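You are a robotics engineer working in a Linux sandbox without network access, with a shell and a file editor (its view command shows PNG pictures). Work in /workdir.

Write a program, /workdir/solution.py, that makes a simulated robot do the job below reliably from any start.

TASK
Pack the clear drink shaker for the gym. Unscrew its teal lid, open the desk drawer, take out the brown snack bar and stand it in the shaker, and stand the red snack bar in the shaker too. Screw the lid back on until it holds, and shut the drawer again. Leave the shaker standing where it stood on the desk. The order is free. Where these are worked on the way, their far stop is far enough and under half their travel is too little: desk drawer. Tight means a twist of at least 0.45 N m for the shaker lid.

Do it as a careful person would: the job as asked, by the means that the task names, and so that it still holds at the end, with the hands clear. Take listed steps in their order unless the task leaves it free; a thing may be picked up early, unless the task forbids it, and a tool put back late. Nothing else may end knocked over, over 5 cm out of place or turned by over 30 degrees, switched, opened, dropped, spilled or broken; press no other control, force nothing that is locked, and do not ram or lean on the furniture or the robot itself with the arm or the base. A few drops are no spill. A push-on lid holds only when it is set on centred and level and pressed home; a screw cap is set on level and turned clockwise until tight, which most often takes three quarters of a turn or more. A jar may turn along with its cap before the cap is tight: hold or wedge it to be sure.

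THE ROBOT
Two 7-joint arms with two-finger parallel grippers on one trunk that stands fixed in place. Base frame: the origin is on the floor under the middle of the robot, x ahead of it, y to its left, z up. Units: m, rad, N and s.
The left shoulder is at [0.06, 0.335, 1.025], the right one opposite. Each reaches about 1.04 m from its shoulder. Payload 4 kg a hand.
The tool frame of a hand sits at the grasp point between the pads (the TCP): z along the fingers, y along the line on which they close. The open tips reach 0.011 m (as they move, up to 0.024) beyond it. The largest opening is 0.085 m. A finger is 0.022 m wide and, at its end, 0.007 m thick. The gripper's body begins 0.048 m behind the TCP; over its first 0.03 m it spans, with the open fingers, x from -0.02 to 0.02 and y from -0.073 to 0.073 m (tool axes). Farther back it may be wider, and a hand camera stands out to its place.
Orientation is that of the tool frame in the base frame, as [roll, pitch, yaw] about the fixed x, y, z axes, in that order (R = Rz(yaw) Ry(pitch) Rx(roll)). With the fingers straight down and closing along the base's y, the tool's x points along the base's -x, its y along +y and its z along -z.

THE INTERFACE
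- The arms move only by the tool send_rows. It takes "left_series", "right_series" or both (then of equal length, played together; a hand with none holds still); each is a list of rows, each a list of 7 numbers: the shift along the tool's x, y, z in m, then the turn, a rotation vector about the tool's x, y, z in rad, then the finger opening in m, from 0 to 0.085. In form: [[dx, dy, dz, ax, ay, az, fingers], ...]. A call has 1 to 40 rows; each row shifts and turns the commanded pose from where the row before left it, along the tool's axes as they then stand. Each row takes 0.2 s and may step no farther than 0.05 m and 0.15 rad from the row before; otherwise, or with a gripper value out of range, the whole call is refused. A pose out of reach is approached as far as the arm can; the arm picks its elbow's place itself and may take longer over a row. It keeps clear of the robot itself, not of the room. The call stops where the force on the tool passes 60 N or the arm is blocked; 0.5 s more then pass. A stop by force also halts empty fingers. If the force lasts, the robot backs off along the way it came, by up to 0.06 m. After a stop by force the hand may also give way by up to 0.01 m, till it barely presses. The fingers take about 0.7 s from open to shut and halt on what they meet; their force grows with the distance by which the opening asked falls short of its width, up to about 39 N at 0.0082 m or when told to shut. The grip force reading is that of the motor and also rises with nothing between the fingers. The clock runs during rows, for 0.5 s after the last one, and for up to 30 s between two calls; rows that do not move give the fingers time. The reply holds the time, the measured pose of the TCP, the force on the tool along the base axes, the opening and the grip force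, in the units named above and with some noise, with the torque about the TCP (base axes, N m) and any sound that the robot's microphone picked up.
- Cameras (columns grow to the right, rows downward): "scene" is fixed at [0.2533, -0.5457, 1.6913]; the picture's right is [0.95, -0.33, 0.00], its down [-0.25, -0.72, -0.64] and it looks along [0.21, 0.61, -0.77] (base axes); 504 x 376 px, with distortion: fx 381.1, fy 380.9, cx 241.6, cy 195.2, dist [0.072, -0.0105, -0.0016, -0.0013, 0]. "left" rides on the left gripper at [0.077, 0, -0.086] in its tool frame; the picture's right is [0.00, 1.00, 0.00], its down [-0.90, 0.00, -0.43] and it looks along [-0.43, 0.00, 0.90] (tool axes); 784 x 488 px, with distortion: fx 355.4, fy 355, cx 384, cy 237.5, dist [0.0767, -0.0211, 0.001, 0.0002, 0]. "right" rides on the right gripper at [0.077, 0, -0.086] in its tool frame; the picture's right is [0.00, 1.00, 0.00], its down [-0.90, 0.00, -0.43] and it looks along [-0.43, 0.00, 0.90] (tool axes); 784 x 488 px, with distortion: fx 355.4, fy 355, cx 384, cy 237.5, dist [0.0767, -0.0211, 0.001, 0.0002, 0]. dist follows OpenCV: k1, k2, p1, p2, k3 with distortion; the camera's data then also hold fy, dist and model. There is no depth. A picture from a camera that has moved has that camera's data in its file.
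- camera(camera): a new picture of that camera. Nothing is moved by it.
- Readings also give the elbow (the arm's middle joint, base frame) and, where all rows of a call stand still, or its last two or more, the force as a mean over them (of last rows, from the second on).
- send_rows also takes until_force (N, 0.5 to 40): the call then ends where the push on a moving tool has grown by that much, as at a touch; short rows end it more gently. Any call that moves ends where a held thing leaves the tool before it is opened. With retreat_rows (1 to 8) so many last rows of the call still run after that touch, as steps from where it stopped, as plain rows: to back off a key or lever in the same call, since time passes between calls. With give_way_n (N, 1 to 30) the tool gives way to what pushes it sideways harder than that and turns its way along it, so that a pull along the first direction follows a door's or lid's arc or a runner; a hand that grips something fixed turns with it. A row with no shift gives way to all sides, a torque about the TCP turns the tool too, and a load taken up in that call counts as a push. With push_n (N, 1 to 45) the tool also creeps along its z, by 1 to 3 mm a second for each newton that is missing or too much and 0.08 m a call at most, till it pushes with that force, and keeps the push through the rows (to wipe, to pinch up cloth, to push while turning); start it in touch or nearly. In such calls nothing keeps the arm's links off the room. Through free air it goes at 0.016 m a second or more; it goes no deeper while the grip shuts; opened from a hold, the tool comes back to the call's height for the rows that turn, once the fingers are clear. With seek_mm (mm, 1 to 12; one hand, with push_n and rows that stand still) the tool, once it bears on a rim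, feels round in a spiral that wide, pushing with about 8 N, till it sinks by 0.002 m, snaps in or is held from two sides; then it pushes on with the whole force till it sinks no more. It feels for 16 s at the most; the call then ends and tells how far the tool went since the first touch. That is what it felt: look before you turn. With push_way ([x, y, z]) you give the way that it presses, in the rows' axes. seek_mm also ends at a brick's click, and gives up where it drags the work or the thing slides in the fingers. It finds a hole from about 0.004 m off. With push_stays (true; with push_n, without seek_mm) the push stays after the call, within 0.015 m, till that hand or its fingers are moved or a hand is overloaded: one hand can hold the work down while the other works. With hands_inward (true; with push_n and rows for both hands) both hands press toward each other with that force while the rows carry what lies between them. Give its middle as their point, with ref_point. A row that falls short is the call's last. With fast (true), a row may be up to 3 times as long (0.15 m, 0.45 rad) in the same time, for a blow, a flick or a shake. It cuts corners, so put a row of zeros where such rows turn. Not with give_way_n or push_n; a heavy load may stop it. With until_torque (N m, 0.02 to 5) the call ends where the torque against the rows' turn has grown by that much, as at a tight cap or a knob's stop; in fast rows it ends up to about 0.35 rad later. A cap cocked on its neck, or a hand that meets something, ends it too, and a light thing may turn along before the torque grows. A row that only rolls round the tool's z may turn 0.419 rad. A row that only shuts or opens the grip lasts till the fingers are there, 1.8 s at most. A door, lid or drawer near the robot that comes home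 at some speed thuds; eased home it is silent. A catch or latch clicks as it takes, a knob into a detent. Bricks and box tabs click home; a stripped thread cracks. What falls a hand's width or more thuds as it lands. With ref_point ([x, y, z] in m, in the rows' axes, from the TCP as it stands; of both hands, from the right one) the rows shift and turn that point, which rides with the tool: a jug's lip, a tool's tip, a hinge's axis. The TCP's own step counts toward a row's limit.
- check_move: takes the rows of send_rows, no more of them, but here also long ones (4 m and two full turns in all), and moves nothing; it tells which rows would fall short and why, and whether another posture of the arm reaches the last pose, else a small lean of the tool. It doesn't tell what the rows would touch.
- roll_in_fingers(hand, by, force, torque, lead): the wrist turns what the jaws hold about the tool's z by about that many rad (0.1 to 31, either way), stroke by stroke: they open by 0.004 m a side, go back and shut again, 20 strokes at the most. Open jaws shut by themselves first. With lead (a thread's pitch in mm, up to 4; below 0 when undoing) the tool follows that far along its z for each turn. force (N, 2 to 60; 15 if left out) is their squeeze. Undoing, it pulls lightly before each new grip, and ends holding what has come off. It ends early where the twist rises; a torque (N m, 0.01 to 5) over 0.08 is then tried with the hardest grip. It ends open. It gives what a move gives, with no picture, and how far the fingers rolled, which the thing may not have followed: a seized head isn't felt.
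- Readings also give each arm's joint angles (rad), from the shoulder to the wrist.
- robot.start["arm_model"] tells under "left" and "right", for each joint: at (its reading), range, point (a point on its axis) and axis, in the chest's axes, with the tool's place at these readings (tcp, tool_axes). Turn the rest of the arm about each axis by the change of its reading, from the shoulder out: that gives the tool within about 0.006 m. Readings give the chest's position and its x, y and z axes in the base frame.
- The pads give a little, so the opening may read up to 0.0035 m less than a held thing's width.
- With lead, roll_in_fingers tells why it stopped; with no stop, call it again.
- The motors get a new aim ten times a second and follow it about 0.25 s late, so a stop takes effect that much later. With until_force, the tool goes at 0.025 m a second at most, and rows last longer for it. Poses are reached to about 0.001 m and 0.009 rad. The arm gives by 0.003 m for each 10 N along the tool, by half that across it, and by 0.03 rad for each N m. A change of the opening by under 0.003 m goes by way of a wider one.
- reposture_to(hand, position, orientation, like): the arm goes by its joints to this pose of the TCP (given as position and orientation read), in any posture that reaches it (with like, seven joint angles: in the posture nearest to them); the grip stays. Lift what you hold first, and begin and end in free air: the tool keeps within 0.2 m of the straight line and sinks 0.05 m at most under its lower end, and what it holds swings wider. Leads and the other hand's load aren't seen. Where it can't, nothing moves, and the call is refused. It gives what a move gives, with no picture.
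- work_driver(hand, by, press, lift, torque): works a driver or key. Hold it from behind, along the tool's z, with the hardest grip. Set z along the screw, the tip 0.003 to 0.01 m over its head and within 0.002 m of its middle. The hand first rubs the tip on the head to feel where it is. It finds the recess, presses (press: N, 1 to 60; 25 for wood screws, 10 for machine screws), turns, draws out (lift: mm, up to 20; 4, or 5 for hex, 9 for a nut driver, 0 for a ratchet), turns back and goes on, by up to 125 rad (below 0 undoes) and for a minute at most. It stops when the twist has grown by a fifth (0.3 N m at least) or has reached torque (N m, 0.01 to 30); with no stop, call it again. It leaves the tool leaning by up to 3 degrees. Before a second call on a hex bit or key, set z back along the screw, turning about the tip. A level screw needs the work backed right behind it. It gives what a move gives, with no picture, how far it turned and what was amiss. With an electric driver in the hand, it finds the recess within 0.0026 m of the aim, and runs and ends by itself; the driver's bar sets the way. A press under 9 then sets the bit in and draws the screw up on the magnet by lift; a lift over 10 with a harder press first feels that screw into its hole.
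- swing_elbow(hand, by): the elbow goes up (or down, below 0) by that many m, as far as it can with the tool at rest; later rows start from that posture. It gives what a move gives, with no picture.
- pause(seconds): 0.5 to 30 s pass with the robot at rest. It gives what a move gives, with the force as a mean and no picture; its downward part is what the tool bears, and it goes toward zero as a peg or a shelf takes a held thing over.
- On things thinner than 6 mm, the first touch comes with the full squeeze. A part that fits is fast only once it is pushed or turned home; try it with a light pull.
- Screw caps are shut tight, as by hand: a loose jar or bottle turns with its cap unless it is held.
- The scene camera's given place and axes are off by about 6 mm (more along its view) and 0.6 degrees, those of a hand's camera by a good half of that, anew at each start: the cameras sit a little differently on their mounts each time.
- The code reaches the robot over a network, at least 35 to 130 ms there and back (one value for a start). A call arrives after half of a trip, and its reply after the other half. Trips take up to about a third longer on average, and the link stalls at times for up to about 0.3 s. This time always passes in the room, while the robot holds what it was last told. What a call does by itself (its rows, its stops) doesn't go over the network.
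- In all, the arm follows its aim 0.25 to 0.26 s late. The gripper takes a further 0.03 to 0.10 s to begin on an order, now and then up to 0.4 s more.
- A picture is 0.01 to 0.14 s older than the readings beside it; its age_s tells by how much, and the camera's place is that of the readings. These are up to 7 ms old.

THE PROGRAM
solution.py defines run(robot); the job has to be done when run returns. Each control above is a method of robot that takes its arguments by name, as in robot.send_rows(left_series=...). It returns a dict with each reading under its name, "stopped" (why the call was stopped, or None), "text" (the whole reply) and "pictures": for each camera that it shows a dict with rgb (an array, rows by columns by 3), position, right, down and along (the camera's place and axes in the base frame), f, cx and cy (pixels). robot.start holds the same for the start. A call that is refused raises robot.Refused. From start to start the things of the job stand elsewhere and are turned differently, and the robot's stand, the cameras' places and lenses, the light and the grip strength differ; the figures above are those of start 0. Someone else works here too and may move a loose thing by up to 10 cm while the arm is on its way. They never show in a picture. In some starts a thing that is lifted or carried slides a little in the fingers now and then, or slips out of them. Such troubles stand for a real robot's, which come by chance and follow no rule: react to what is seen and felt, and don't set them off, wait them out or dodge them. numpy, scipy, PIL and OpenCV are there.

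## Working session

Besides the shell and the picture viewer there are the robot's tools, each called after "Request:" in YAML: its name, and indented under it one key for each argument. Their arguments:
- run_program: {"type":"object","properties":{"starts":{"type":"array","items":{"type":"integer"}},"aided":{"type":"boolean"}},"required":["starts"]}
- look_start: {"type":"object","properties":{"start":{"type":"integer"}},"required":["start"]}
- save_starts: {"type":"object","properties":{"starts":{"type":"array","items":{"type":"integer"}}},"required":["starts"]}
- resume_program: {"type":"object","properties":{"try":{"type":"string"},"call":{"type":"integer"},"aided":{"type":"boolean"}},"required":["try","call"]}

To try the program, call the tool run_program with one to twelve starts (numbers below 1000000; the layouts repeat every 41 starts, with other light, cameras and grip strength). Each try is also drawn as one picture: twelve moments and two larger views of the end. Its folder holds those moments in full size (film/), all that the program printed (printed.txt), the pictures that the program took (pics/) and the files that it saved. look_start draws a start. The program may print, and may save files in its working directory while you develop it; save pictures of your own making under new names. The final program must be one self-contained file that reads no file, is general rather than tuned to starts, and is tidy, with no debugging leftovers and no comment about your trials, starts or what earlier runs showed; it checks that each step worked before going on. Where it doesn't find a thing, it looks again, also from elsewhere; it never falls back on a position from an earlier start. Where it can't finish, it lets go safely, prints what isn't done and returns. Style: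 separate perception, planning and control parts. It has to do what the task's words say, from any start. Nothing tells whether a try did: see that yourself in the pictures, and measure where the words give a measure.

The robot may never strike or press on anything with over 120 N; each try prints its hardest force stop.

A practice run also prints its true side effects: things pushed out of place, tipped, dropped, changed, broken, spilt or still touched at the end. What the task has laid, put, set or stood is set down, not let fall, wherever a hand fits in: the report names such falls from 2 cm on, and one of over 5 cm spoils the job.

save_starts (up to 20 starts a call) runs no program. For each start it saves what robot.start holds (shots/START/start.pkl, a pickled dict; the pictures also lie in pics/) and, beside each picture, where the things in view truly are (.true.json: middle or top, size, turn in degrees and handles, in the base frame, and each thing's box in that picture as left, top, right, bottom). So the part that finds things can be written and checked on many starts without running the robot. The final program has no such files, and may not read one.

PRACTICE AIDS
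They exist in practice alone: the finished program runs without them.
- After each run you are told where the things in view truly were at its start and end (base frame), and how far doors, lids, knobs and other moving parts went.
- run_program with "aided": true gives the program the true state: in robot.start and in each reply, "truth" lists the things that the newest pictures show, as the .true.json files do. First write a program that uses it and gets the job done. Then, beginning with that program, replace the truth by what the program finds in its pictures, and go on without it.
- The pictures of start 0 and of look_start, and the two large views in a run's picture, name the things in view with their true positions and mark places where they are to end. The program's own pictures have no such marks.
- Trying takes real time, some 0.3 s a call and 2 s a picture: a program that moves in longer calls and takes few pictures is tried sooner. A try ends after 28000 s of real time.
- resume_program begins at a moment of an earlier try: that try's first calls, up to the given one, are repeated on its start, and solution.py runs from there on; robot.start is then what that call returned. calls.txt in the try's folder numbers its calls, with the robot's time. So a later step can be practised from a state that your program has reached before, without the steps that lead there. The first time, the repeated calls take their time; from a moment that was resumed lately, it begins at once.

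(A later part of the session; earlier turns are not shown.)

```bash
cd /workdir && cat src/d_ctrl.py
```

```text
# ================================================================ control

class Slipped(Trouble):
    """What a hand held has left it."""

    def __init__(self, thing, hand, frame):
        super().__init__(f"the {thing} left the {hand} hand")
        self.thing, self.frame = thing, frame


class Declined(Trouble):
    """The robot has refused a call."""


class Arm:
    """One arm: its readings, what it holds, and the robot calls that move it."""

    def __init__(self, robot, hand, readings, room):
        self.robot, self.hand, self.readings, self.room = robot, hand, readings, room
        self.side = 1 if hand == "left" else -1
        self.chain = Chain(robot.start["arm_model"][hand], np.array(robot.start["chest position"]))
        self.planner = Planner(self.chain, room)
        self.eye = Eye()
        self.other = None
        self.opening = WIDE
        self.command = self.tool
        self.thing, self.held, self.load, self.least = None, None, np.empty((0, 4)), 0.0

    def read(self, name):
        return np.array(self.readings[f"{self.hand}_{name}"], float)

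    @property
    def tool(self):
        return pose(self.read("position"), Rotation.from_euler("xyz", self.read("orientation")).as_matrix())

    @property
    def joints(self):
        return self.read("joint angles")

    @property
    def width(self):
        return float(self.read("width"))

    def extra(self):
        return np.vstack([finger_balls(self.width), self.load])

    def balls(self, posture=None, bare=False):
        """The balls that cover the arm; bare leaves out the fingers and what they hold."""
        q = self.joints if posture is None else posture
        centres, radii = arm_balls(self.chain, q[None], np.empty((0, 4)) if bare else self.extra())
        return np.column_stack([centres[0], radii])

    def hold(self, thing, frame, balls):
        """Note that the fingers hold a thing, which is at this frame."""
        self.thing, self.held = thing, inverse(self.tool) @ frame
        self.load, self.least = placed(self.held, balls), max(0.5 * self.width, self.width - 0.02)
        self.room.things.pop(thing, None)

    def forget(self):
        self.thing, self.held, self.load, self.least = None, None, np.empty((0, 4)), 0.0

    def call(self, name, **arguments):
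        try:
            reply = getattr(self.robot, name)(**arguments)
        except self.robot.Refused as refusal:
            raise Declined(f"{name} was refused: {refusal}") from refusal
        self.readings.update(reply)
        for arm in (self, self.other):
            if arm.width < arm.least:
                slipped, self.command = Slipped(arm.thing, arm.hand, arm.tool @ arm.held), self.tool
                arm.forget()
                raise slipped
        return reply

    def send(self, rows, **options):
        for i in range(0, len(rows), 40):
            reply = self.call("send_rows", **{f"{self.hand}_series": rows[i:i + 40]}, **options)
            if reply["stopped"]:
                break
        return reply

    def rows(self, route, step, angle):
        rows, here = [], self.command
        for goal in route:
            length, swing = gap(here, goal)
            count = max(1, int(np.ceil(max(length / step, swing / angle))))
            marks = [blend(here, goal, share) for share in np.linspace(0, 1, count + 1)]
            for a, b in zip(marks, marks[1:]):
                move = inverse(a) @ b
                rows.append([float(x) for x in (*move[:3, 3], *turn_of(move[:3, :3]), self.opening)])
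            here = goal
        return rows

    def feel(self, *route, step=0.006, angle=0.1, **options):
        """Straight legs through the poses; tells whether something stopped the hand on the way."""
        stopped = bool(self.send(self.rows(route, step, angle), **options)["stopped"])
        length, swing = gap(self.tool, route[-1])
        astray = stopped or "push_n" in options or length > 0.012 or swing > 0.06
        self.command = self.tool if astray else route[-1]
        return stopped

    def glide(self, *route, step=0.02, angle=0.1):
        """Straight legs through the poses, in free air."""
        self.feel(*route, step=step, angle=angle)
        length, swing = gap(self.tool, route[-1])
        if length > 0.015 or swing > 0.08:
            raise Trouble(f"the {self.hand} hand fell short of its goal")

    def wrench(self, **options):
        """Stand still, or press as the options say, and tell the force and the torque on the tool."""
        self.send([[0.0] * 6 + [self.opening]] * 4, **options)
        if options:
            self.command = self.tool
        return np.array([self.read("force"), self.read("wrist_torque")])

    def fingers(self, opening):
        """Set the opening of the empty hand, and tell the width reached."""
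        if self.thing is not None:
            raise Trouble(f"the {self.hand} hand still holds the {self.thing}")
        self.opening = float(opening)
        self.send([[0.0] * 6 + [self.opening]] * 2)
        return self.width

    def spread(self, opening=WIDE):
        if self.opening != opening:
            self.fingers(opening)

    def release(self, opening=WIDE):
        self.forget()
        self.fingers(opening)

    def can_follow(self, *route, ignore=(), margin=0.002):
        cost, _ = self.planner.follow(np.array([[self.tool, *route]]), self.joints[None], self.extra(),
                                      self.other.balls(bare=True), ignore, margin)
        return bool(np.isfinite(cost[0]))

    def travel(self, posture):
        """Go to a posture by joint moves on a clear way."""
        if np.abs(posture - self.joints).max() < 0.03:
            return
        way = self.planner.transit(self.joints, posture, self.extra(), self.other.balls())
        if way is None:
            raise Trouble(f"no clear way for the {self.hand} arm")
        for goal in way:
            start = self.joints
            count = int(np.ceil(np.abs(goal - start).max() / 0.9))
            for share in np.linspace(0, 1, count + 1)[1:]:
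                q = start + share * (goal - start)
                tool = self.chain.frames(q[None])[0][0]
                try:
                    stopped = self.call("reposture_to", hand=self.hand, position=tool[:3, 3].tolist(), like=q.tolist(),
                                        orientation=Rotation.from_matrix(tool[:3, :3]).as_euler("xyz").tolist())["stopped"]
                except Declined:
                    if not self.can_follow(tool):
                        raise
                    stopped = self.feel(tool, step=0.02)
                self.command = tool
                if stopped or gap(self.tool, tool)[0] > 0.02:
                    self.command = self.tool
                    raise Trouble(f"the {self.hand} arm was stopped on its way")

    def picture(self, camera=None):
        return self.call("camera", camera=camera or self.hand)["pictures"][camera or self.hand]

    def view(self):
        return self.eye.view(self.picture(), self.tool, self.width)
```

```bash
cd /workdir && sed -n 1,440p src/e_job.py
```

```text
# ================================================================ the job

BARS = ("red bar", "brown bar")
HANDLE_RANGE = 0.13
STROKE = 2.6
TIGHT = 0.70
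TIP = deg(58)


def best_route(arms, routes, prices, opening=None, ignore=(), margin=0.004):
    """The arm, the route's number and the first posture of the cheapest route that can be followed, or None."""
    options = []
    for arm in arms:
        extra = arm.extra() if opening is None else finger_balls(opening)
        cost, first, _ = arm.planner.rank(routes, prices, arm.joints, extra, arm.other.balls(), ignore, margin)
        options.append((cost.min(), arm, int(cost.argmin()), first[cost.argmin()]))
    cost, *choice = min(options, key=lambda option: option[0])
    return choice if np.isfinite(cost) else None


def lifted(grip):
    """The poses by which a hand lifts the shaker off the desk, drawing it back a little to spare its reach."""
    return shifted(grip, 0.015 * UP), shifted(backed(grip, 0.025), 0.04 * UP)


def best_meeting(holder, costs, postures, routes, prices, extra):
    """Of the holder's postures the best one at which the other arm can follow one of the routes that belong to it.

    Gives the posture's number, that route and the other arm's first posture.
    """
    worker = holder.other
    usable = np.flatnonzero(np.isfinite(costs))
    usable = usable[np.argsort(costs[usable])][:40]
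    if len(usable):
        routes = np.array([routes(k) for k in usable])
        alone = worker.planner.rank(routes.reshape(-1, *routes.shape[2:]), np.tile(prices, len(usable)),
                                    worker.joints, extra)[0]
        total = costs[usable] + alone.reshape(len(usable), -1).min(1)
        for k in np.argsort(total)[:np.isfinite(total).sum()]:
            other = holder.balls(postures[usable[k]], bare=True)
            cost, first, _ = worker.planner.rank(routes[k], prices, worker.joints, extra, other, margin=0.0)
            if np.isfinite(cost.min()):
                return usable[k], routes[k, cost.argmin()], first[cost.argmin()]
    raise Trouble("the hands find no place to meet")


class Job:
    """The steps of the job, and what is known of the things between them."""

    def __init__(self, robot):
        self.room, readings = Room(), dict(robot.start)
        self.arms = [Arm(robot, hand, readings, self.room) for hand in HANDS]
        self.arms[0].other, self.arms[1].other = self.arms[::-1]
        for arm in self.arms:
            arm.eye.calibrate(robot.start["pictures"][arm.hand], arm.tool)
        self.shaker = None
        self.home = None
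        self.taken = None
        self.tipper = None
        self.capped = True
        self.lid = None
        self.lid_fell = False
        self.bars = {}
        self.packed = []

    # ---------------------------------------------------------------- looking

    @staticmethod
    def view(arm):
        """What an arm's camera sees past the robot and its load."""
        view = arm.view()
        view.hide_balls(np.vstack([arm.other.balls(), placed(arm.tool, arm.load)]))
        return view

    def scene_view(self):
        view = View(self.arms[0].picture("scene"))
        view.hide_balls(np.vstack([arm.balls() for arm in self.arms]))
        return view

    def overview(self):
        self.park(*self.arms)
        free = [arm for arm in self.arms if arm.thing is None]
        for arm in free:
            arm.spread()
        return [self.view(arm) for arm in free]

    def view_from(self, target, slopes, distances):
        """A view of a point from the free hand that gets there best, or None."""
        free = [arm for arm in self.arms if arm.thing is None]
        turns = deg([0, 20, -20, 45, -45])
        routes = viewpoints(target, heading(self.room.desk[:3, 0]) + turns, deg(slopes), distances)
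        prices = np.repeat(np.abs(turns), len(routes) // len(turns))
        choice = free and best_route(free, routes, prices, WIDE, margin=0.03)
        if not choice:
            return None
        arm, _, posture = choice
        self.park(arm.other)
        arm.travel(posture)
        arm.spread()
        return self.view(arm)

    def desk_views(self, near=None):
        """Lists of views of the desk's top, each taken when asked for: from afar first, then from nearer."""
        yield self.overview()
        spots = list(carry(self.room.desk, [(0.02, side, DESK_TOP) for side in (-0.05, 0.22, -0.32)]))
        for spot in spots if near is None else [near[:3, 3], *spots]:
            view = self.view_from(spot, (45, 60), (0.36, 0.46))
            yield [view] if view else []
        self.park(*self.arms)
        yield [self.scene_view()]

    def drawer_views(self):
        """Lists of views into the drawer, each taken when asked for: from above, and under the desk's edge."""
        for side, (depth, slopes) in itertools.product((-0.13, 0.13), ((-0.26, (55, 65)), (-0.15, (28, 34)))):
            view = self.view_from(carry(self.room.desk, [depth, side, DRAWER_FLOOR]), slopes, (0.33, 0.4))
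            yield [view] if view else []

    def search_desk(self, name, find, near=None):
        for views in filter(None, self.desk_views(near)):
            found = find(views)
            if found is not None:
                return found
        raise Trouble(f"the {name} is not to be seen")

    def note_shaker(self, frame):
        self.shaker, self.room.things["shaker"] = frame, placed(frame, shaker_balls())

    def note_lid(self, frame):
        self.lid, self.room.things["lid"] = frame, placed(frame, lid_balls())

    def note_bar(self, name, frame):
        self.bars[name], self.room.things[name] = frame, placed(frame, bar_balls())

    def locate_shaker(self):
        self.note_shaker(self.search_desk(
            "shaker", lambda views: find_shaker(views, self.room.desk, self.capped, self.shaker), self.shaker))
        self.room.surveyed = True

    def locate_lid(self):
        """Look for the lid on the desk; where it is not there, see whether it sits on the shaker."""
        def find(views):
            for view in views:
                view.hide_balls(self.room.things["shaker"] * [1, 1, 1, 1.3])
            return find_lid(views, self.room.desk)

        try:
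            self.note_lid(self.search_desk("lid", find, self.lid))
        except Trouble:
            self.lid = None
            self.room.things.pop("lid", None)
            self.capped = find_shaker(self.overview(), self.room.desk, True, self.shaker) is not None
            raise

    def locate_bar(self, name):
        """Look for a bar where it is expected and then elsewhere; far from there a doubtful sight counts last."""
        last = self.bars.get(name)
        in_drawer = name == "brown bar" if last is None else last[2, 3] < DRAWER_RIM
        places = [(self.desk_views(None if in_drawer else last), DESK_TOP, None if in_drawer else last)]
        if self.room.pulled > 0.1:
            places.insert(0 if in_drawer else 1, (self.drawer_views(), DRAWER_FLOOR, None))
        seen = []
        for sights, surface, near in places:
            seen.append(([], surface))
            for views in sights:
                seen[-1][0].extend(views)
                found = None if near is None else find_bar(views, self.room, name, surface, near, lenient=True)
                found = find_bar(views, self.room, name, surface) if found is None else found
                if found is not None:
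                    return self.note_bar(name, found)
        for views, surface in seen:
            found = find_bar(views, self.room, name, surface, lenient=True)
            if found is not None:
                return self.note_bar(name, found)
        raise Trouble(f"the {name} is not to be seen")

    def note_fall(self, thing, frame):
        """Expect a thing that has left a hand right below where it was."""
        in_drawer = carry(inverse(self.room.desk), frame[:3, 3])[0] < DESK_EDGE
        if thing == "shaker":
            self.note_shaker(pose([*frame[:2, 3], DESK_TOP]))
        elif thing == "lid":
            self.note_lid(pose([*frame[:2, 3], DESK_TOP]))
            self.capped, self.lid_fell = False, True
        else:
            self.note_bar(thing, pose([*frame[:2, 3], (DRAWER_FLOOR if in_drawer else DESK_TOP) + BAR_THICK / 2]))

    def survey(self):
        """Find the desk and the things that stand on it."""
        views = self.overview()
        self.room.desk = find_desk(views)
        for azimuth in deg([0, 70]):
            if self.room.desk is None:
                self.park(*self.arms, azimuth=azimuth)
                views += [self.scene_view(), *map(self.view, self.arms)]
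                self.room.desk = find_desk(views)
        if self.room.desk is None:
            raise Trouble("the desk is not to be seen")
        self.locate_shaker()
        self.locate_bar("red bar")

    @staticmethod
    def watch_shaker(holder):
        """See how the shaker now sits in the hand that holds it; tells whether it was seen, and whether capped."""
        seen, capped = shaker_in_fingers(holder.view(), holder.tool @ holder.held, held=True)
        if seen is not None:
            pads = carry(inverse(seen), holder.tool[:3, 3])[2] * UP
            offset = carry(inverse(holder.tool), carry(seen, pads))
            holder.hold("shaker", shifted(seen, -offset[1] * holder.tool[:3, 1]), shaker_balls())
        return seen is not None, capped

    def close_in(self, arm, thing, route, find, ignore=()):
        """Follow a route to its last pose but one, shifting it with the thing till two looks in a row agree.

        Gives the thing's frame and the shift; the shift is None where the thing calls for a new plan.
        """
        shift, seen = np.eye(4), thing
        for look in range(len(route) + 3):
            stop = route[min(look, len(route) - 2)]
            arm.glide(shift @ stop)
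            before, seen = seen, find([self.view(arm)], seen)
            if seen is None:
                return None, None
            shift = seen @ inverse(thing)
            length, swing = gap(thing, seen)
            if length > 0.03 or swing > 0.25 or not arm.can_follow(
                    shift @ stop, shift @ route[-1], ignore=ignore, margin=-0.002):
                return seen, None
            length, swing = gap(before, seen)
            if look >= max(1, len(route) - 2) and length < 0.005 and swing < 0.06:
                break
        arm.glide(shift @ route[-2])
        return seen, shift

    # ---------------------------------------------------------------- arms

    @staticmethod
    def park(*arms, azimuth=deg(35)):
        """Bring arms out of each other's way, to where their cameras overlook the desk; a bar is held flat."""
        for arm in arms:
            if arm.thing in BARS:
                poses = [pose([0.55, 0.48 * arm.side, 1.15], aim(-arm.side * deg(15), tilt, roll))
                         for tilt, roll in itertools.product(deg([80, 55, 20]), deg([90, -90]))]
            else:
                poses = [pose([0.42, 0.48 * arm.side, 1.18], aim(-arm.side * azimuth, tilt, np.pi))
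                         for tilt in deg([32, 38])]
            if not any(np.less(gap(arm.tool, place), (0.02, 0.05)).all() for place in poses):
                choice = best_route([arm], np.array(poses)[:, None], 0.1 * np.arange(len(poses)))
                if choice is None:
                    raise Trouble(f"the {arm.hand} arm cannot be parked")
                arm.travel(choice[2])

    @staticmethod
    def withdraw(arm, *legs):
        """Leave by the first of some shifts that is clear."""
        for shift in legs:
            if arm.can_follow(shifted(arm.command, shift)):
                return arm.glide(shifted(arm.command, shift))

    # ---------------------------------------------------------------- drawer

    def slide_drawer(self, goal, by_handle, to_stop=False):
        """One haul of the drawer; to_stop goes on gently till it meets its stop."""
        desk, inward = self.room.desk, self.room.desk[:3, 0]
        routes, prices = (handle_routes if by_handle else panel_routes)(desk, self.room.pulled, goal)
        opening = 0.034 if by_handle else 0.066
        self.park(*self.arms)
        pulled, self.room.pulled = self.room.pulled, 0.0
        choice = best_route(self.arms, routes, prices, opening, margin=-0.006)
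        self.room.pulled = pulled
        if choice is None:
            raise Trouble("no hand reaches the drawer")
        arm, number, posture = choice
        before, grip = routes[number][:2]
        arm.fingers(opening)
        arm.travel(posture)
        arm.glide(before)
        if by_handle and arm.feel(shifted(grip, 0.035 * inward), until_force=5):
            self.note_drawer_front(arm)
            arm.glide(shifted(arm.tool, -0.006 * inward))
        elif not by_handle:
            arm.feel(grip, until_force=8)
        low, high = (0.008, 0.018) if by_handle else (0.02, 0.032)
        if not low < arm.fingers(0) < high:
            arm.fingers(opening)
            arm.glide(before)
            raise Trouble("the fingers missed the drawer")
        if not by_handle:
            self.room.pulled = DRAWER_FRONT + DRAWER_WALL / 2 - carry(inverse(desk), carry(arm.tool, [0, 0, 0.012]))[0]
        start, way, length = arm.tool, np.sign(pulled - goal) * inward, abs(self.room.pulled - goal)
        arm.feel(shifted(arm.command, max(0.0, length - 0.03 * to_stop) * way), step=0.012)
        stopped = to_stop and arm.feel(shifted(arm.command, 0.055 * way), step=0.003, until_force=12)
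        self.room.pulled -= (arm.tool[:3, 3] - start[:3, 3]) @ inward
        if stopped and abs(self.room.pulled - goal) < 0.012:
            self.room.pulled = goal
        kept = arm.width > low
        arm.command = arm.tool
        arm.fingers(opening)
        if by_handle:
            arm.glide(backed(arm.command, 0.025))
            self.withdraw(arm, -0.03 * arm.command[:3, 2])
        else:
            arm.glide(shifted(arm.command, 0.06 * UP))
        if not kept or abs(self.room.pulled - goal) > 0.02:
            raise Trouble("the drawer did not follow the hand")

    def note_drawer_front(self, arm):
        """The fingertips touch the drawer's front: this tells where the desk is, or how far out the drawer."""
        tips = [(x, y * (arm.width / 2 + 0.007), tip_reach(arm.width)) for x in (-0.011, 0.011) for y in (-1, 1)]
        front = carry(inverse(self.room.desk) @ arm.tool, tips)[:, 0].max()
        error = front - (DRAWER_FRONT - self.room.pulled)
        if self.room.pulled == 0 and abs(error) < 0.025:
            self.room.desk = self.room.desk @ pose([error, 0, 0])
        elif abs(error) < 0.03:
            self.room.pulled -= error

    def open_drawer(self):
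        if self.room.pulled < HANDLE_RANGE - 0.025:
            self.slide_drawer(HANDLE_RANGE, by_handle=True)
        reach = drawer_reach(self.room.desk)
        self.slide_drawer(reach, by_handle=False, to_stop=reach == DRAWER_TRAVEL)

    def shut_drawer(self):
        if self.room.pulled > HANDLE_RANGE + 0.025:
            self.slide_drawer(HANDLE_RANGE, by_handle=False)
        if self.room.pulled > 0.004:
            self.slide_drawer(0.0, by_handle=True, to_stop=True)
        if self.room.pulled > 0.008:
            raise Trouble("the drawer stands ajar")

    # ---------------------------------------------------------------- shaker

    def shaker_plan(self, arms):
        """The arm, the route to the shaker and its first posture, for a grip from which it can be carried and tipped."""
        options = []
        for arm in arms:
            line = self.shaker[:3, 3] - arm.chain.shoulder
            routes, prices = [], []
            for slant, azimuth in itertools.product(deg(np.arange(-60, 61, 12)), deg([15, 60])):
                grip = shaker_grip(self.shaker, heading(line) + slant)
                work = pose([0.62, 0.05, 0.9], aim(-arm.side * azimuth, deg(87)))
                routes.append([shifted(backed(grip, 0.16), 0.06 * UP), shifted(backed(grip, 0.075), 0.012 * UP), grip,
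                               *lifted(grip), work, work @ spin(z=arm.side * TIP)])
                prices.append(0.3 * abs(slant) + 15 * max(0.0, np.linalg.norm(line) - 0.92))
            cost, first, _ = arm.planner.rank(routes, prices, arm.joints, finger_balls(WIDE), ignore=("shaker",))
            options.append((cost.min(), arm, routes[cost.argmin()][:3], first[cost.argmin()]))
        cost, *choice = min(options, key=lambda option: option[0])
        return choice if np.isfinite(cost) else None

    def take_shaker(self, arms):
        """Grip the shaker from the side with one of the arms and lift it."""
        for _ in range(5):
            plan = self.shaker_plan(arms)
            if plan is None:
                raise Trouble("no hand reaches the shaker")
            arm, route, posture = plan
            self.park(arm.other)
            arm.spread()
            arm.travel(posture)
            seen, shift = self.close_in(arm, self.shaker, route, ignore=("shaker",),
                                        find=lambda views, near: find_shaker(views, self.room.desk, self.capped, near))
            if seen is not None:
                self.note_shaker(seen)
            if shift is not None and self.grip_shaker(arm, shift @ route[-1]):
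                return arm
            self.withdraw(arm, 0.02 * UP - 0.05 * arm.command[:3, 2])
            if seen is None:
                self.locate_shaker()
        raise Trouble("the shaker could not be gripped")

    def grip_shaker(self, arm, grip):
        """Slide the fingers round the shaker, close them and lift; where that fails, back out."""
        start = arm.command
        arm.feel(grip, step=0.005, until_force=4)
        seen, _ = shaker_in_fingers(arm.view(), self.shaker, held=False)
        if seen is not None:
            self.note_shaker(pose([*seen[:2, 3], DESK_TOP]))
        offset = carry(inverse(arm.tool), carry(self.shaker, SHAKER_WAIST * UP))
        if seen is not None and 0.003 < abs(offset[2]) < 0.02:
            arm.feel(backed(arm.command, -offset[2]), step=0.005, until_force=4)
            offset = carry(inverse(arm.tool), carry(self.shaker, SHAKER_WAIST * UP))
        if abs(offset[2]) > 0.007 or not 0.074 < arm.fingers(0) < 0.083:
            arm.fingers(WIDE)
            arm.glide(start, step=0.008)
            return False
        self.shaker, self.taken = shifted(self.shaker, -offset[1] * arm.tool[:3, 1]), heading(arm.tool[:3, 2])
        self.home = self.shaker if self.home is None else self.home
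        arm.hold("shaker", self.shaker, shaker_balls())
        arm.glide(*lifted(arm.command), step=0.008)
        return True

    def present(self, holder, tips, routes, prices, extra):
        """Carry the shaker to where the other hand can work on it, and bring that hand there.

        Gives that hand's route, and whether the lid is seen on the neck.
        """
        poses = work_poses(holder.side, tips)
        legs = np.array([[holder.tool, work @ spin(z=-holder.side * tip), work]
                         for work, tip in zip(poses, itertools.cycle(tips))])
        costs, ends = holder.planner.follow(legs, np.tile(holder.joints, (len(legs), 1)), holder.extra(),
                                            holder.other.balls())
        costs += [3 * over_desk(self.room.desk, work[:3, 3]) for work in poses]
        shakers = np.array(poses) @ holder.held
        number, route, posture = best_meeting(holder, costs, ends, lambda k: routes(shakers[k]), prices, extra)
        holder.glide(*legs[number, 1:], angle=0.07)
        holder.other.travel(posture)
        seen, capped = self.watch_shaker(holder)
        shaker = holder.tool @ holder.held
        if not seen or not np.less(gap(shaker, shakers[number]), (0.045, 0.15)).all():
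            raise Trouble("the shaker has shifted in the fingers")
        return shaker @ inverse(shakers[number]) @ route, capped

    def return_shaker(self, arm):
        """Set the shaker down where it stood; where the arm cannot get there, where it was last taken from."""
        upright = pose(arm.command[:3, 3], aim(heading(arm.command[:3, 2]), deg(87)))
        arm.glide(upright, angle=0.07)
        spare = 0.0 if self.watch_shaker(arm)[0] else 0.05
        ahead = heading(inverse(arm.held)[:3, 2])
        downs = [place @ spin(z=self.taken + slant - ahead) @ inverse(arm.held)
                 for place in (self.home, self.shaker) for slant in deg([0, 12, -12, 24, -24])]
        down = next((down for down in downs if arm.can_follow(*lifted(down)[::-1], margin=0.0)), downs[5])
        low, high = (shifted(place, spare * UP) for place in lifted(down))
        arm.glide(high, angle=0.07)
        arm.feel(low, until_force=5)
        for _ in range(3):
            touched = arm.feel(shifted(down, -0.025 * UP), step=0.004, until_force=4)
            frame = arm.tool @ arm.held
            if touched and frame[2, 3] < DESK_TOP + 0.004:
                break
            self.watch_shaker(arm)
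        if not touched:
            raise Trouble("the shaker found no ground")
        arm.release()
        self.note_shaker(pose([*frame[:2, 3], DESK_TOP]))
        arm.glide(backed(arm.command, 0.06), step=0.008)
        self.withdraw(arm, 0.05 * UP - 0.08 * arm.command[:3, 2], 0.05 * UP)

    # ---------------------------------------------------------------- lid

    @staticmethod
```

```bash
cd /workdir && sed -n 441,880p src/e_job.py
```

```text
    def twisting_routes(shaker):
        """Ways to come down on the lid and turn it a stroke clockwise."""
        lid = shaker @ pose([0, 0, LID_TOP - LID_HEIGHT])
        grips = [lid_grip(lid, azimuth) for azimuth in deg(np.arange(0, 360, 60))]
        return [[backed(grip, 0.06), grip, grip @ spin(z=STROKE / 2), grip @ spin(z=STROKE)] for grip in grips]

    def grip_lid(self, arm, grip):
        arm.feel(grip, until_force=6)
        if not 0.071 < arm.fingers(0) < 0.08:
            arm.fingers(WIDE)
            arm.glide(backed(arm.command, 0.05))
            raise Trouble("the fingers missed the lid")

    def unscrew(self, arm, route):
        """Turn the lid anticlockwise, stroke by stroke, till it lifts; it is left on the neck, the hand open."""
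        above, end, middle, start = route
        arm.glide(above, backed(middle, 0.06), backed(start, 0.06), angle=0.14)
        for stroke in range(5):
            self.grip_lid(arm, start)
            rise = 0.0016 * (stroke + 1) if stroke < 2 else 0.003
            arm.glide(backed(middle, rise - 0.0008), backed(end, rise), angle=0.14)
            free = stroke > 0 and not arm.feel(backed(arm.command, 0.012), step=0.003, until_force=6)
            if free:
                arm.feel(backed(arm.command, -0.016), step=0.003, until_force=3)
            arm.fingers(WIDE)
            if free:
                return
            start = backed(route[3], rise)
            arm.glide(backed(middle, rise), start, angle=0.14)
        raise Trouble("the lid does not come off")

    def free_spots(self, depths=(-0.098, -0.02)):
        """Free places on the desk, and their prices."""
        spots = carry(self.room.desk, [(x, y, DESK_TOP) for x in depths for y in np.arange(-0.42, 0.34, 0.06)])
        crowd = [self.shaker[:3, 3]] + [balls[:, :3].mean(0) for balls in self.room.things.values()
                                        if balls[0, 2] > DESK_TOP]
        lanes = np.array([point + share * unit((arm.chain.shoulder - point) * [1, 1, 0])
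                          for point in crowd for arm in self.arms for share in (0.06, 0.12, 0.18)])
        near, lane = (np.linalg.norm((spots[:, None] - points)[..., :2], axis=2).min(1) for points in (np.array(crowd), lanes))
        prices = 12 * np.clip(0.22 - near, 0, None) + 12 * np.clip(0.14 - lane, 0, None)
        return spots[near > 0.125], prices[near > 0.125]

    def lift_lid(self, arm, lid):
        """Lift the loose lid off the neck, with the fingers as slanted as the reach to the desk will need."""
        spots, prices = self.free_spots()
        outward = heading(carry(inverse(lid), arm.chain.shoulder)) + np.pi
        options = []
        for tilt, roll in itertools.product(deg([0, 30, 48, 62]), (0, np.pi)):
            downs = [lid_grip(pose(spot), heading(spot - arm.chain.shoulder), tilt, roll) for spot in spots]
            laying = arm.planner.rank([[shifted(down, 0.05 * UP), down] for down in downs], prices, arm.joints,
                                      finger_balls(WIDE), margin=0.002)[0].min()
            grips = [lid_grip(lid, outward + slant, tilt, roll) for slant in deg([0, 35, -35, 70, -70])]
            routes = [[backed(grip, 0.06), grip, shifted(grip, 0.04 * lid[:3, 2])] for grip in grips]
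            cost, first, _ = arm.planner.rank(routes, np.zeros(len(routes)), arm.joints, finger_balls(WIDE),
                                              arm.other.balls(bare=True), margin=0.002)
            options.append((laying + cost.min() + 0.5 * tilt, routes[cost.argmin()], first[cost.argmin()]))
        cost, (before, grip, raised), posture = min(options, key=lambda option: option[0])
        if not np.isfinite(cost):
            raise Trouble("there is no place for the lid")
        arm.travel(posture)
        arm.glide(before)
        self.grip_lid(arm, grip)
        arm.hold("lid", lid, lid_balls())
        if arm.feel(raised, step=0.004, until_force=8):
            arm.release()
            arm.glide(backed(arm.command, 0.06))
            raise Trouble("the lid is still caught on the neck")
        self.capped = self.lid_fell = False

    def uncap(self):
        if self.lid_fell and not self.capped:
            self.locate_lid()
        if not self.capped:
            return
        holder = self.take_shaker(self.arms)
        worker = holder.other
        worker.spread()
        route, _ = self.present(holder, (0.0,), self.twisting_routes, np.zeros(6), finger_balls(WIDE))
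        self.unscrew(worker, route)
        worker.glide(backed(worker.command, 0.06))
        self.lift_lid(worker, holder.tool @ holder.held @ pose([0, 0, LID_TOP - LID_HEIGHT + 0.003]))
        self.let_go()

    def take_lid(self):
        """Lift the lid off the desk with an arm whose partner reaches the shaker."""
        if self.lid is None:
            self.locate_lid()
        for _ in range(5):
            arms = [arm for arm in self.arms if self.shaker_plan([arm.other])]
            ways = list(itertools.product(deg(np.arange(-90, 136, 15)), deg([0, 30, 48, 62]), (0, np.pi)))
            grips = [lid_grip(self.lid, *way) for way in ways]
            routes = [[backed(grip, 0.07), grip, shifted(grip, 0.04 * UP)] for grip in grips]
            choice = arms and best_route(arms, routes, [tilt for _, tilt, _ in ways], WIDE, ("lid",), 0.002)
            if not choice:
                raise Trouble("no hand reaches the lid")
            arm, number, posture = choice
            self.park(arm.other)
            arm.spread()
            arm.travel(posture)
            seen, shift = self.close_in(arm, self.lid, routes[number][:2], ignore=("lid",),
                                        find=lambda views, near: find_lid(views, self.room.desk, near))
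            if seen is None:
                self.locate_lid()
                continue
            self.note_lid(seen)
            if shift is not None:
                upturned = self.lid_fell and self.lid_is_hollow(arm)
                self.grip_lid(arm, shift @ grips[number])
                seen = shifted(seen, -carry(inverse(arm.tool), seen[:3, 3])[1] * arm.tool[:3, 1])
                arm.hold("lid", seen @ pose(LID_HEIGHT * UP) @ spin(x=np.pi) if upturned else seen, lid_balls())
                arm.glide(shifted(arm.command, 0.04 * UP), step=0.008)
                self.lid, self.lid_fell = None, False
                if not upturned:
                    return arm
                self.turn_over(arm, max(deg(30), ways[number][1]))
        raise Trouble("the lid could not be gripped")

    def lid_is_hollow(self, arm):
        """Feel with the shut fingertips whether the lid lies with its open side up."""
        start, over = arm.command, fingertip_at(self.lid[:3, 3] + 0.035 * UP, arm.command[:3, :3])
        arm.fingers(0)
        arm.glide(over)
        touched = arm.feel(shifted(over, -0.025 * UP), step=0.003, until_force=3)
        arm.glide(over, start)
        arm.spread()
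        return not touched

    def turn_over(self, giver, tilt):
        """The other hand takes the upturned lid from its closed side, and lays it down the right way up."""
        taker, across = giver.other, heading(inverse(giver.held)[:3, 1])
        self.meet(giver, giver.held, [lid_grip(pose(), across + half, tilt) for half in (0, np.pi)], WIDE)
        self.grip_lid(taker, taker.command)
        taker.hold("lid", giver.tool @ giver.held, lid_balls())
        giver.release()
        giver.glide(backed(giver.command, 0.06), step=0.01)
        self.let_go()

    def seat_lid(self, arm):
        """Lower the lid on to the neck; where it bears on the rim, feel for the neck, and then look whether it sits."""
        holder, miss = arm.other, np.zeros(3)

        def height():
            return (inverse(holder.tool @ holder.held) @ arm.tool @ arm.held)[2, 3] - (LID_TOP - LID_HEIGHT)

        for _ in range(4):
            shaker = holder.tool @ holder.held
            lid, axis = inverse(shaker) @ arm.command @ arm.held, shaker[:3, 2]
            seated = shifted(shaker, miss + (LID_TOP - LID_HEIGHT) * axis) @ spin(z=heading(lid[:3, 0])) @ inverse(arm.held)
            arm.glide(shifted(seated, 0.028 * axis))
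            free = arm.wrench()
            arm.feel(shifted(seated, -0.008 * axis), step=0.002, until_force=3)
            if height() > 0.009:
                way = (arm.tool[:3, :3].T @ -axis).tolist()
                force, torque = arm.wrench(push_n=3, push_way=way) - free
                contact = np.cross(axis, torque + np.cross(arm.tool[:3, 3] - carry(shaker, SHAKER_RIM * UP), force))
                arm.wrench(push_n=5, seek_mm=5, push_way=way)
                miss = 0.5 * miss + 0.003 * unit(contact + 1e-9)
            if all(self.watch_shaker(holder)) and height() < 0.009:
                return
            arm.glide(shifted(arm.command, 0.02 * axis), step=0.008)
        raise Trouble("the lid does not find the neck")

    def screw_tight(self, arm, route):
        """Turn the lid clockwise, stroke by stroke, till the twist says it is tight."""
        def twist():
            return -arm.read("wrist_torque") @ arm.tool[:3, 2]

        _, start, middle, end = route
        for _ in range(6):
            self.grip_lid(arm, start)
            stopped = arm.feel(middle, end @ spin(z=-0.3), step=0.02, angle=0.14, push_n=5, until_torque=0.35)
            for _ in range(14 if stopped else 0):
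                if twist() > TIGHT:
                    break
                arm.feel(arm.command @ spin(z=0.03), angle=0.015)
            tight = twist() > TIGHT
            arm.fingers(WIDE)
            if tight:
                arm.glide(backed(arm.command, 0.06))
                return
            arm.glide(middle, start, angle=0.14)
        arm.glide(backed(arm.command, 0.06))
        raise Trouble("the lid does not get tight")

    def put_lid_on(self):
        """Seat the lid on the neck; gives the arm that then holds the shaker."""
        worker = self.take_lid()
        self.park(worker)
        holder = self.take_shaker([worker.other])

        def routes(shaker):
            grips = [shaker @ pose([0, 0, LID_TOP - LID_HEIGHT + 0.003]) @ spin(z=angle) @ inverse(worker.held)
                     for angle in deg(np.arange(0, 360, 45))]
            return [[shifted(grip, 0.04 * shaker[:3, 2]), grip, backed(grip, 0.06)] for grip in grips]

        self.present(holder, (0.0,), routes, np.zeros(8), finger_balls(WIDE))
        self.seat_lid(worker)
        worker.release()
        self.capped = True
        worker.glide(backed(worker.command, 0.06))
        self.park(worker)
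        return holder

    def cap(self):
        holder = self.take_shaker(self.arms) if self.capped else self.put_lid_on()
        worker = holder.other
        worker.spread()
        route, sits = self.present(holder, (0.0,), self.twisting_routes, np.zeros(6), finger_balls(WIDE))
        if not sits:
            self.capped, self.lid_fell = False, True
            self.lift_lid(worker, holder.tool @ holder.held @ pose([0, 0, LID_TOP - LID_HEIGHT + 0.007]))
            raise Trouble("the lid sat askew on the neck")
        worker.glide(route[0])
        self.screw_tight(worker, route)
        self.park(worker)
        self.return_shaker(holder)

    # ---------------------------------------------------------------- bars

    def take_bar(self, name):
        """Lift a bar by a grip across its width."""
        self.locate_bar(name)
        for _ in range(7):
            bar = self.bars[name]
            in_drawer = bar[2, 3] < DRAWER_RIM
            surface = DRAWER_FLOOR if in_drawer else DESK_TOP
            self.park(*self.arms)
            for skews, opening in (((0,), 0.058), ((18, -18, 34, -34), 0.08)):
                grips = bar_grips(bar, surface, skews)
                routes = [[backed(grip, 0.13 if in_drawer else 0.08), backed(grip, 0.06), grip] for _, grip, _ in grips]
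                choice = best_route(self.arms, routes, [price for *_, price in grips], opening, (name,), 0.003)
                if choice:
                    break
            else:
                self.drag_bar(name, surface)
                self.locate_bar(name)
                continue
            arm, number, posture = choice
            arm.fingers(opening)
            arm.travel(posture)
            seen, shift = self.close_in(arm, grips[number][0], routes[number][1:], ignore=(name,),
                                        find=lambda views, near: find_bar(views, self.room, name, surface, near, True))
            if shift is not None:
                self.note_bar(name, seen)
                blocked = arm.feel(shift @ routes[number][-1], until_force=6)
                if not blocked and BAR_THICK - 0.004 < arm.fingers(0) < BAR_WIDTH + 0.003:
                    self.lift_bar(arm, name, seen, in_drawer)
                    return arm
                if arm.width < 0.001:
                    self.room.decoys.append(seen)
                arm.fingers(opening)
                seen = None
            arm.glide(backed(arm.command, 0.06))
            if seen is None:
                self.locate_bar(name)
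            else:
                self.note_bar(name, seen)
        raise Trouble(f"the {name} could not be gripped")

    def lift_bar(self, arm, name, bar, in_drawer):
        """Note how the closing fingers have centred and turned the bar, and lift it clear."""
        across = arm.tool[:3, 1] * np.sign(arm.tool[:3, 1] @ bar[:3, 1])
        pads = carry(arm.tool, [0, 0, 0.014])
        along = np.cross(across, UP)
        middle = pads + ((bar[:3, 3] - pads) @ bar[:3, 0]) * along
        frame = pose([*middle[:2], bar[2, 3]], np.column_stack([along, across, np.cross(along, across)]))
        if arm.width < (BAR_THICK + BAR_WIDTH) / 2:
            frame = shifted(frame @ spin(x=np.pi / 2), (BAR_WIDTH - BAR_THICK) / 2 * UP)
        arm.hold(name, frame, bar_balls())
        arm.glide(shifted(backed(arm.command, 0.02), 0.006 * UP), step=0.008)
        outward, back = -self.room.desk[:3, 0], -arm.command[:3, 2]
        for _ in range(8):
            if placed(arm.tool, arm.load)[:, 2].min() > DESK_TOP + 0.05:
                break
            self.withdraw(arm, 0.04 * UP, 0.04 * back, 0.03 * outward, 0.02 * UP + 0.02 * outward, 0.015 * UP)

    def drag_bar(self, name, surface):
        """Draw a bar that no grip reaches toward the robot, under the shut fingertips."""
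        routes, prices = drag_routes(self.bars[name], surface, -self.room.desk[:3, 0])
        choice = best_route(self.arms, routes, prices, 0.0, (name,), -0.002)
        if choice is None:
            raise Trouble(f"no hand reaches the {name}")
        arm, number, posture = choice
        before, above, touch, end, after = routes[number]
        arm.fingers(0)
        arm.travel(posture)
        arm.glide(before, backed(above, 0.03))
        if not arm.feel(above, until_force=4):
            arm.feel(shifted(touch, -0.008 * UP), step=0.003, until_force=3)
            arm.feel(shifted(arm.command, end[:3, 3] - touch[:3, 3]), step=0.004, push_n=5,
                     push_way=(arm.command[:3, :3].T @ -UP).tolist())
            arm.glide(shifted(arm.command, 0.006 * UP))
        arm.glide(backed(arm.command, 0.05))
        self.withdraw(arm, -0.05 * arm.command[:3, 2])

    def meet(self, giver, held, grips, opening):
        """Bring the other hand's open fingers round what a hand holds, to one of some grips in that thing's frame."""
        taker = giver.other
        takes = [pose([x, 0, 0.95], aim(-taker.side * azimuth, tilt, roll)) for x, azimuth, tilt, roll in itertools.product(
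            (0.6, 0.76), deg([20, 45, 70, 95]), deg([45, 70, 90]), deg(np.arange(0, 360, 45)))]
        things = [pose(take[:3, 3], take[:3, :3] @ grips[0][:3, :3].T) for take in takes]
        prices = [3 * over_desk(self.room.desk, take[:3, 3]) + abs(take[2, 0]) for take in takes]
        costs, postures, _ = giver.planner.rank([[give, backed(give, 0.06)] for give in things @ inverse(held)],
                                                prices, giver.joints, giver.extra(), taker.balls())
        number, route, posture = best_meeting(
            giver, costs, postures, lambda k: [[backed(grip, 0.075), grip] for grip in things[k] @ grips],
            np.zeros(len(grips)), finger_balls(opening))
        giver.travel(postures[number])
        taker.spread(opening)
        taker.travel(posture)
        before, grip = giver.tool @ held @ inverse(things[number]) @ route
        taker.glide(before)
        taker.feel(grip, until_force=6)

    def hand_over(self, giver):
        """The other hand takes the bar end-on by the thin fin at its free end."""
        taker, name = giver.other, giver.thing
        held = giver.held if giver.width > 0.012 else giver.held @ spin(z=np.pi)
        self.meet(giver, held, [fin_grip(0.032) @ spin(z=flip) for flip in (0, np.pi)], 0.06)
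        thick = False
        for _ in range(9):
            width = taker.fingers(0)
            if thick and 0.0015 < width < 0.006:
                break
            thick = thick or width >= 0.006
            taker.fingers(0.035)
            taker.feel(backed(taker.command, 0.005 if width >= 0.006 else -0.008), until_force=6)
        else:
            taker.glide(backed(taker.command, 0.075))
            raise Trouble(f"the {taker.hand} hand did not get hold of the {name}")
        taker.hold(name, taker.tool @ inverse(fin_grip(BAR_FIN)), bar_balls())
        giver.release(0.06)
        giver.glide(backed(giver.command, 0.06), step=0.01)
        return taker

    def pack(self, name):
        """Stand a bar in the shaker."""
        if name in self.packed:
            return
        self.uncap()
        worker = self.hand_over(self.take_bar(name))
        if worker is self.tipper or not self.shaker_plan([worker.other]):
            self.park(worker.other)
            worker = self.hand_over(worker)
        self.park(worker.other, worker)
        holder = self.take_shaker([worker.other])
        height = 0.011 if self.packed else -0.006
        route, _ = self.present(holder, (TIP,), lambda shaker: [slide_in(shaker, height, flip) for flip in (1, -1)],
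                                np.zeros(2), finger_balls(0))
        worker.glide(route[0])
        seen = bar_in_fingers(worker.view(), worker.tool, worker.tool @ worker.held)
        if seen is not None:
            route = route @ worker.held @ inverse(seen) @ worker.tool
            worker.hold(name, seen, bar_balls())
            worker.glide(route[0])
        if not worker.feel(route[1], until_force=6):
            worker.feel(route[2], until_force=12)
        if np.linalg.norm(worker.tool[:3, 3] - route[-1][:3, 3]) > 0.02:
            worker.glide(route[0], step=0.01)
            raise Trouble(f"the {name} does not go into the shaker")
        worker.release(0.011)
        self.packed.append(name)
        worker.glide(backed(worker.command, 0.08), step=0.008)
        self.tipper = holder
        self.park(worker)
        self.return_shaker(holder)

    # ---------------------------------------------------------------- the whole

    def put_down(self, arm):
        """Lay the lid or a bar on a free place of the desk."""
        name = arm.thing
        leans = [(0.0, 0.0)] if name == "lid" else itertools.product((0.0, 0.45, -0.45), (0.0, np.pi))
        frames, prices = [], []
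        spots = zip(*self.free_spots((-0.098, -0.02) if name == "lid" else (-0.05, 0.0)))
        for (spot, price), (pitch, flip), slant in itertools.product(spots, leans, deg([0, 40, -40])):
            height = 0.0 if name == "lid" else max(BAR_THICK, BAR_LENGTH * abs(np.sin(pitch))) / 2
            lying = spin(y=pitch) @ spin(x=flip)
            yaw = heading(spot - arm.chain.shoulder) - heading((lying @ inverse(arm.held))[:3, 2]) + slant
            frames.append(pose(spot + height * UP) @ spin(z=yaw) @ lying)
            prices.append(price + 4 * abs(pitch))
        routes = [[shifted(down, 0.05 * UP), down, backed(down, 0.05)] for down in np.array(frames) @ inverse(arm.held)]
        choice = best_route([arm], routes, prices, arm.width, margin=0.002)
        if choice is None:
            raise Trouble(f"there is no place to lay the {name}")
        _, number, posture = choice
        arm.travel(posture)
        arm.feel(shifted(routes[number][1], -0.01 * UP), step=0.004, until_force=3)
        place = (arm.tool @ arm.held)[:2, 3]
        arm.release(min(WIDE, arm.width + 0.02))
        if name == "lid":
            self.note_lid(pose([*place, DESK_TOP]))
        else:
            self.note_bar(name, frames[number])
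        arm.glide(backed(arm.command, 0.05), step=0.01)

    def let_go(self):
        """Put down whatever is held, and park the arms."""
        for arm in self.arms:
            if arm.thing is None and arm.opening == 0 and arm.width > 0.0015:
                arm.fingers(min(WIDE, arm.width + 0.02))
                self.withdraw(arm, -0.05 * arm.command[:3, 2])
        for arm in self.arms:
            if arm.thing == "shaker":
                self.park(arm.other)
                self.return_shaker(arm)
        for arm in self.arms:
            if arm.thing is not None:
                self.park(arm.other)
                self.put_down(arm)
        self.park(*self.arms)

    def succeeds(self, step, *arguments):
        try:
            step(*arguments)
        except Trouble as trouble:
            print(f"Trouble: {trouble}.")
            if isinstance(trouble, Slipped):
                self.note_fall(trouble.thing, trouble.frame)
            return False
        return True

    def attempt(self, step, *arguments):
        for _ in range(5):
            if self.succeeds(step, *arguments):
                return True
            if not self.succeeds(self.let_go):
                self.succeeds(self.let_go)
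        return False

    def run(self):
        steps = [("find the things", self.survey), ("open the drawer", self.open_drawer), ("unscrew the lid", self.uncap),
                 ("pack the red bar", self.pack, "red bar"), ("pack the brown bar", self.pack, "brown bar"),
                 ("screw the lid on", self.cap), ("shut the drawer", self.shut_drawer), ("clear the hands", self.let_go)]
        undone = [words for words, *step in steps if not self.attempt(*step)]
        print("Not done: " + ", ".join(undone) + "." if undone else "All done.")


def run(robot):
    Job(robot).run()
```

```bash
cd /workdir && cat dev/hook.py && cat dev/sm && cat build && ls runs | tail -20
```

```text
import pickle, time, builtins, sys, traceback
_log=open('log.txt','a')
def print(*a,**k): builtins.print(*a,file=_log,flush=True)
np.set_printoptions(precision=4, suppress=True, linewidth=200)
LAST={'reply':{},'truth':None,'n':0,'t':time.process_time()}
TNAME={'red bar':'snack bar','brown bar':'snack bar','shaker':'drink shaker','lid':'shaker lid'}
def where(n=2):
    names=[f.name for f in traceback.extract_stack()[:-n] if hasattr(Job,f.name) and f.name not in('run','attempt','succeeds','view','__init__','park')]
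    return '/'.join(names[-2:])
def mm(v): return '('+' '.join('%.1f'%(1000*x) for x in np.ravel(v))+')'
_call=Arm.call
def call(self,name,**k):
    LAST['n']+=1; dt=time.process_time()-LAST['t']
    if dt>6: print('   cpu %.0f s'%dt,where())
    real=getattr(self.robot,name)
    class R:
        Refused=self.robot.Refused
    def spy(**kk):
        r=real(**kk); LAST['truth']=r.get('truth'); LAST['reply']=r; return r
    rb=self.robot; self.robot=R; setattr(R,name,spy)
    try: r=_call(self,name,**k)
    except Trouble as t:
        if 'like' in k:
            q=self.joints+np.linspace(0,1,9)[:,None]*(np.array(k['like'])-self.joints); c,r=arm_balls(self.chain,q,np.empty((0,4))); tips=self.chain.frames(q)[0][:,:3,3]
            print('   !! from',self.hand,self.joints.round(2),'to',np.round(k['like'],2),'other %.3f'%(ball_distance(c,self.other.balls(bare=True))-r).min(),'room %.3f'%(self.room.distance(c)-r).min(),'z',tips[[0,4,8],2].round(2),'xy',tips[8,:2].round(2))
        print(LAST['n'],'!!',where(),t,'|',(LAST['reply'].get('stopped') or '')[:150]); raise
    finally: self.robot=rb; LAST['t']=time.process_time()
    h=self.hand; snd=[x for x in r['text'].split('\n') if x.lower().startswith(('sound','heard','micro'))]
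    rows=k.get(h+'_series'); still=rows and not np.any(np.array(rows)[:,:6])
    F=np.linalg.norm(self.read('force'))
    if r['stopped'] or snd or F>12 or (still and rows[0][6]==0) or VERBOSE and name!='camera' or 'until_torque' in k:
        print(LAST['n'],h[0],where(),mm(self.tool[:3,3]),'F',self.read('force'),'Mz %.2f'%(self.read('wrist_torque')@self.tool[:3,2]),'w %.1f'%(1000*self.width),(r['stopped'] or '').replace('stopped in row','row').replace('the force on the tool','F').replace(' hand)',')').split(' changed by')[0][:70],*snd)
    for a in (self,self.other):
        if a.thing and LAST['truth']:
            mid=(a.tool@a.held)@np.array([0,0,{'shaker':.084,'lid':.01}.get(a.thing,0),1])
            c=[t for t in LAST['truth'] if t['name']==TNAME[a.thing]]
            if c:
                t=min(c,key=lambda t:np.linalg.norm(t['centre']-mid[:3])); e=a.tool[:3,:3].T@(t['centre']-mid[:3]); key=(a.hand,a.thing,a.held.tobytes())
                if np.linalg.norm(e)<.08 and (key not in LAST or np.linalg.norm(LAST[key]-e)>.0025):
                    print(LAST['n'],'  ','SLID' if key in LAST else 'held',a.hand[0],a.thing,mm(e),'tilt',t['tilt'],where(),'F',a.read('force'),a.other.read('force')); LAST[key]=e
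    seen=LAST.setdefault('seen',{}); busy={TNAME[a.thing] for a in (self,self.other) if a.thing}
    if 'drink shaker' in busy: busy|={'shaker lid','snack bar'}
    for t in LAST['truth'] or []:
        nm=t['name']
        if nm=='snack bar':
            if abs(t['centre'][2]-.79)>.008: continue
        elif nm not in('drink shaker','shaker lid') or nm=='shaker lid' and t['centre'][2]>.82: continue
        if nm in busy: seen.pop(nm,None); continue
        if nm in seen and np.linalg.norm(np.subtract(t['centre'],seen[nm][0]))>.004: print(LAST['n'],'   MOVED',nm,mm(np.subtract(t['centre'],seen[nm][0])),'since',seen[nm][1],h[0],name,where(),'hand at %.2f'%np.linalg.norm(self.tool[:3,3]-t['centre']))
        seen[nm]=(t['centre'],LAST['n'])
    for nm in busy: seen.pop(nm,None)
    return r
Arm.call=call
_picture=Arm.picture
def picture(self,camera=None):
    p=_picture(self,camera); f='v%03d_%s_%s'%(LAST['n'],camera or self.hand,where().replace('/','-'))
    cv2.imwrite(f+'.png',p['rgb'][:,:,::-1])
    j=LAST['job']
    pickle.dump(dict(picture={k:v for k,v in p.items() if k!='rgb'},truth=LAST['truth'],tool=self.tool,width=self.width,other=self.other.balls(),own=self.balls(),thing=self.thing,held=self.held,
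        other_tool=self.other.tool,other_thing=self.other.thing,other_held=self.other.held,desk=j.room.desk,pulled=j.room.pulled,capped=j.capped,packed=list(j.packed)),open(f+'.pkl','wb'))
    return p
Arm.picture=picture
_attempt=Job.attempt
def attempt(self,step,*a):
    LAST['job']=self
    pass; print('==',step.__name__,*a,'call',LAST['n'],'t',self.arms[0].readings['clock'])
    ok=_attempt(self,step,*a)
    if not ok and STOP: raise SystemExit
    return ok
Job.attempt=attempt
def tget(name,near):
    c=[t for t in LAST['truth'] or [] if t['name']==name]
    return min(c,key=lambda t:np.linalg.norm(np.subtract(t['centre'],near)),default=None)
def spied(fn,name,key,h):
    def f(*a,**k):
        out=fn(*a,**k); F=out[0] if isinstance(out,tuple) else out; info=LOG.get(key)
        if key=='bar': info=sorted([o[0] for o in info])[::-1][:2]
        t=F is not None and name and tget(name,F[:3,3]); e=''
        if t:
            E=carry(F,[0,0,h])-t['centre']; e=mm(E)
            if key=='bar': e=mm(E@F[:3,:3])+' %.0f deg'%np.degrees(wrap(heading(F[:3,0])-deg(t['yaw']),np.pi))
            if np.linalg.norm(E)>(.006 if 'close_in' in where() or key=='held' else .025): e+=' ERR'
        print(LAST['n'],'  see',fn.__name__,where(),'None' if F is None else e or mm(F[:3,3]),np.round(info,2),out[1] if isinstance(out,tuple) else '')
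        return out
    return f
find_shaker=spied(find_shaker,'drink shaker','shaker',.084); shaker_in_fingers=spied(shaker_in_fingers,'drink shaker','held',.084)
find_lid=spied(find_lid,'shaker lid','lid',.0085); find_bar=spied(find_bar,'snack bar','bar',0); find_desk=spied(find_desk,None,'desk',0)
_bif=bar_in_fingers
def bar_in_fingers(*a):
    F=_bif(*a); t=F is not None and tget('snack bar',F[:3,3])
    print(LAST['n'],'  see fin',np.round(LOG['fin'],2),mm((F[:3,3]-t['centre'])@a[1][:3,:3]) if t else 'ERR'); return F
_feel=Arm.feel
def feel(self,*r,**k):
    a=self.tool
    if k.get('step')==0.002:
        s,l=tget('drink shaker',a[:3,3]),tget('shaker lid',a[:3,3])
        if s and l: print('   HOVER lid-shaker',mm(np.subtract(l['centre'],s['centre'])),'tilt',s['tilt'],l['tilt'],'lid err',mm((a@self.held)[:2,3]-l['centre'][:2]))
    out=_feel(self,*r,**k)
    if 'until_torque' in k: print('   STROKE %.2f'%gap(a,self.tool)[1],out)
    return out
Arm.feel=feel
VERBOSE=False; STOP=False
_run=run
def run(robot):
    try: _run(robot)
    except SystemExit: pass
    except Exception: print(traceback.format_exc())
#!/bin/bash
# summary of the logs of one run number
for d in /workdir/runs/$1_start*; do echo "## $(basename $d)"; grep -E "^(Trouble|Not done|All done|Traceback|[A-Za-z]*Error|  File|DRAWER)|SLID|!!|cpu|sound|Sound|MOVED|ERR" $d/log.txt | cut -c1-${2:-190}; done
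#!/bin/bash
# build [stub] [extra files] : development build of solution.py
cd /workdir
if [ "$1" = final ]; then cat src/a_head.py src/b_see.py src/c_plan.py src/d_ctrl.py src/e_job.py > solution.py; exit; fi
cat src/a_head.py $(ls src/b_see.py 2>/dev/null) src/c_plan.py src/d_ctrl.py src/e_job.py > dev/core.py
cat dev/core.py dev/hook.py $(for f in "$@"; do echo dev/$f.py; done) > solution.py
python -m py_compile solution.py
022_start71
022_start78
022_start80
023_start45
023_start83
024_start21
024_start22
024_start23
024_start24
024_start25
024_start26
025_start26
026_start26
026_start27
026_start28
026_start29
026_start30
026_start31
026_start32
026_start33
```

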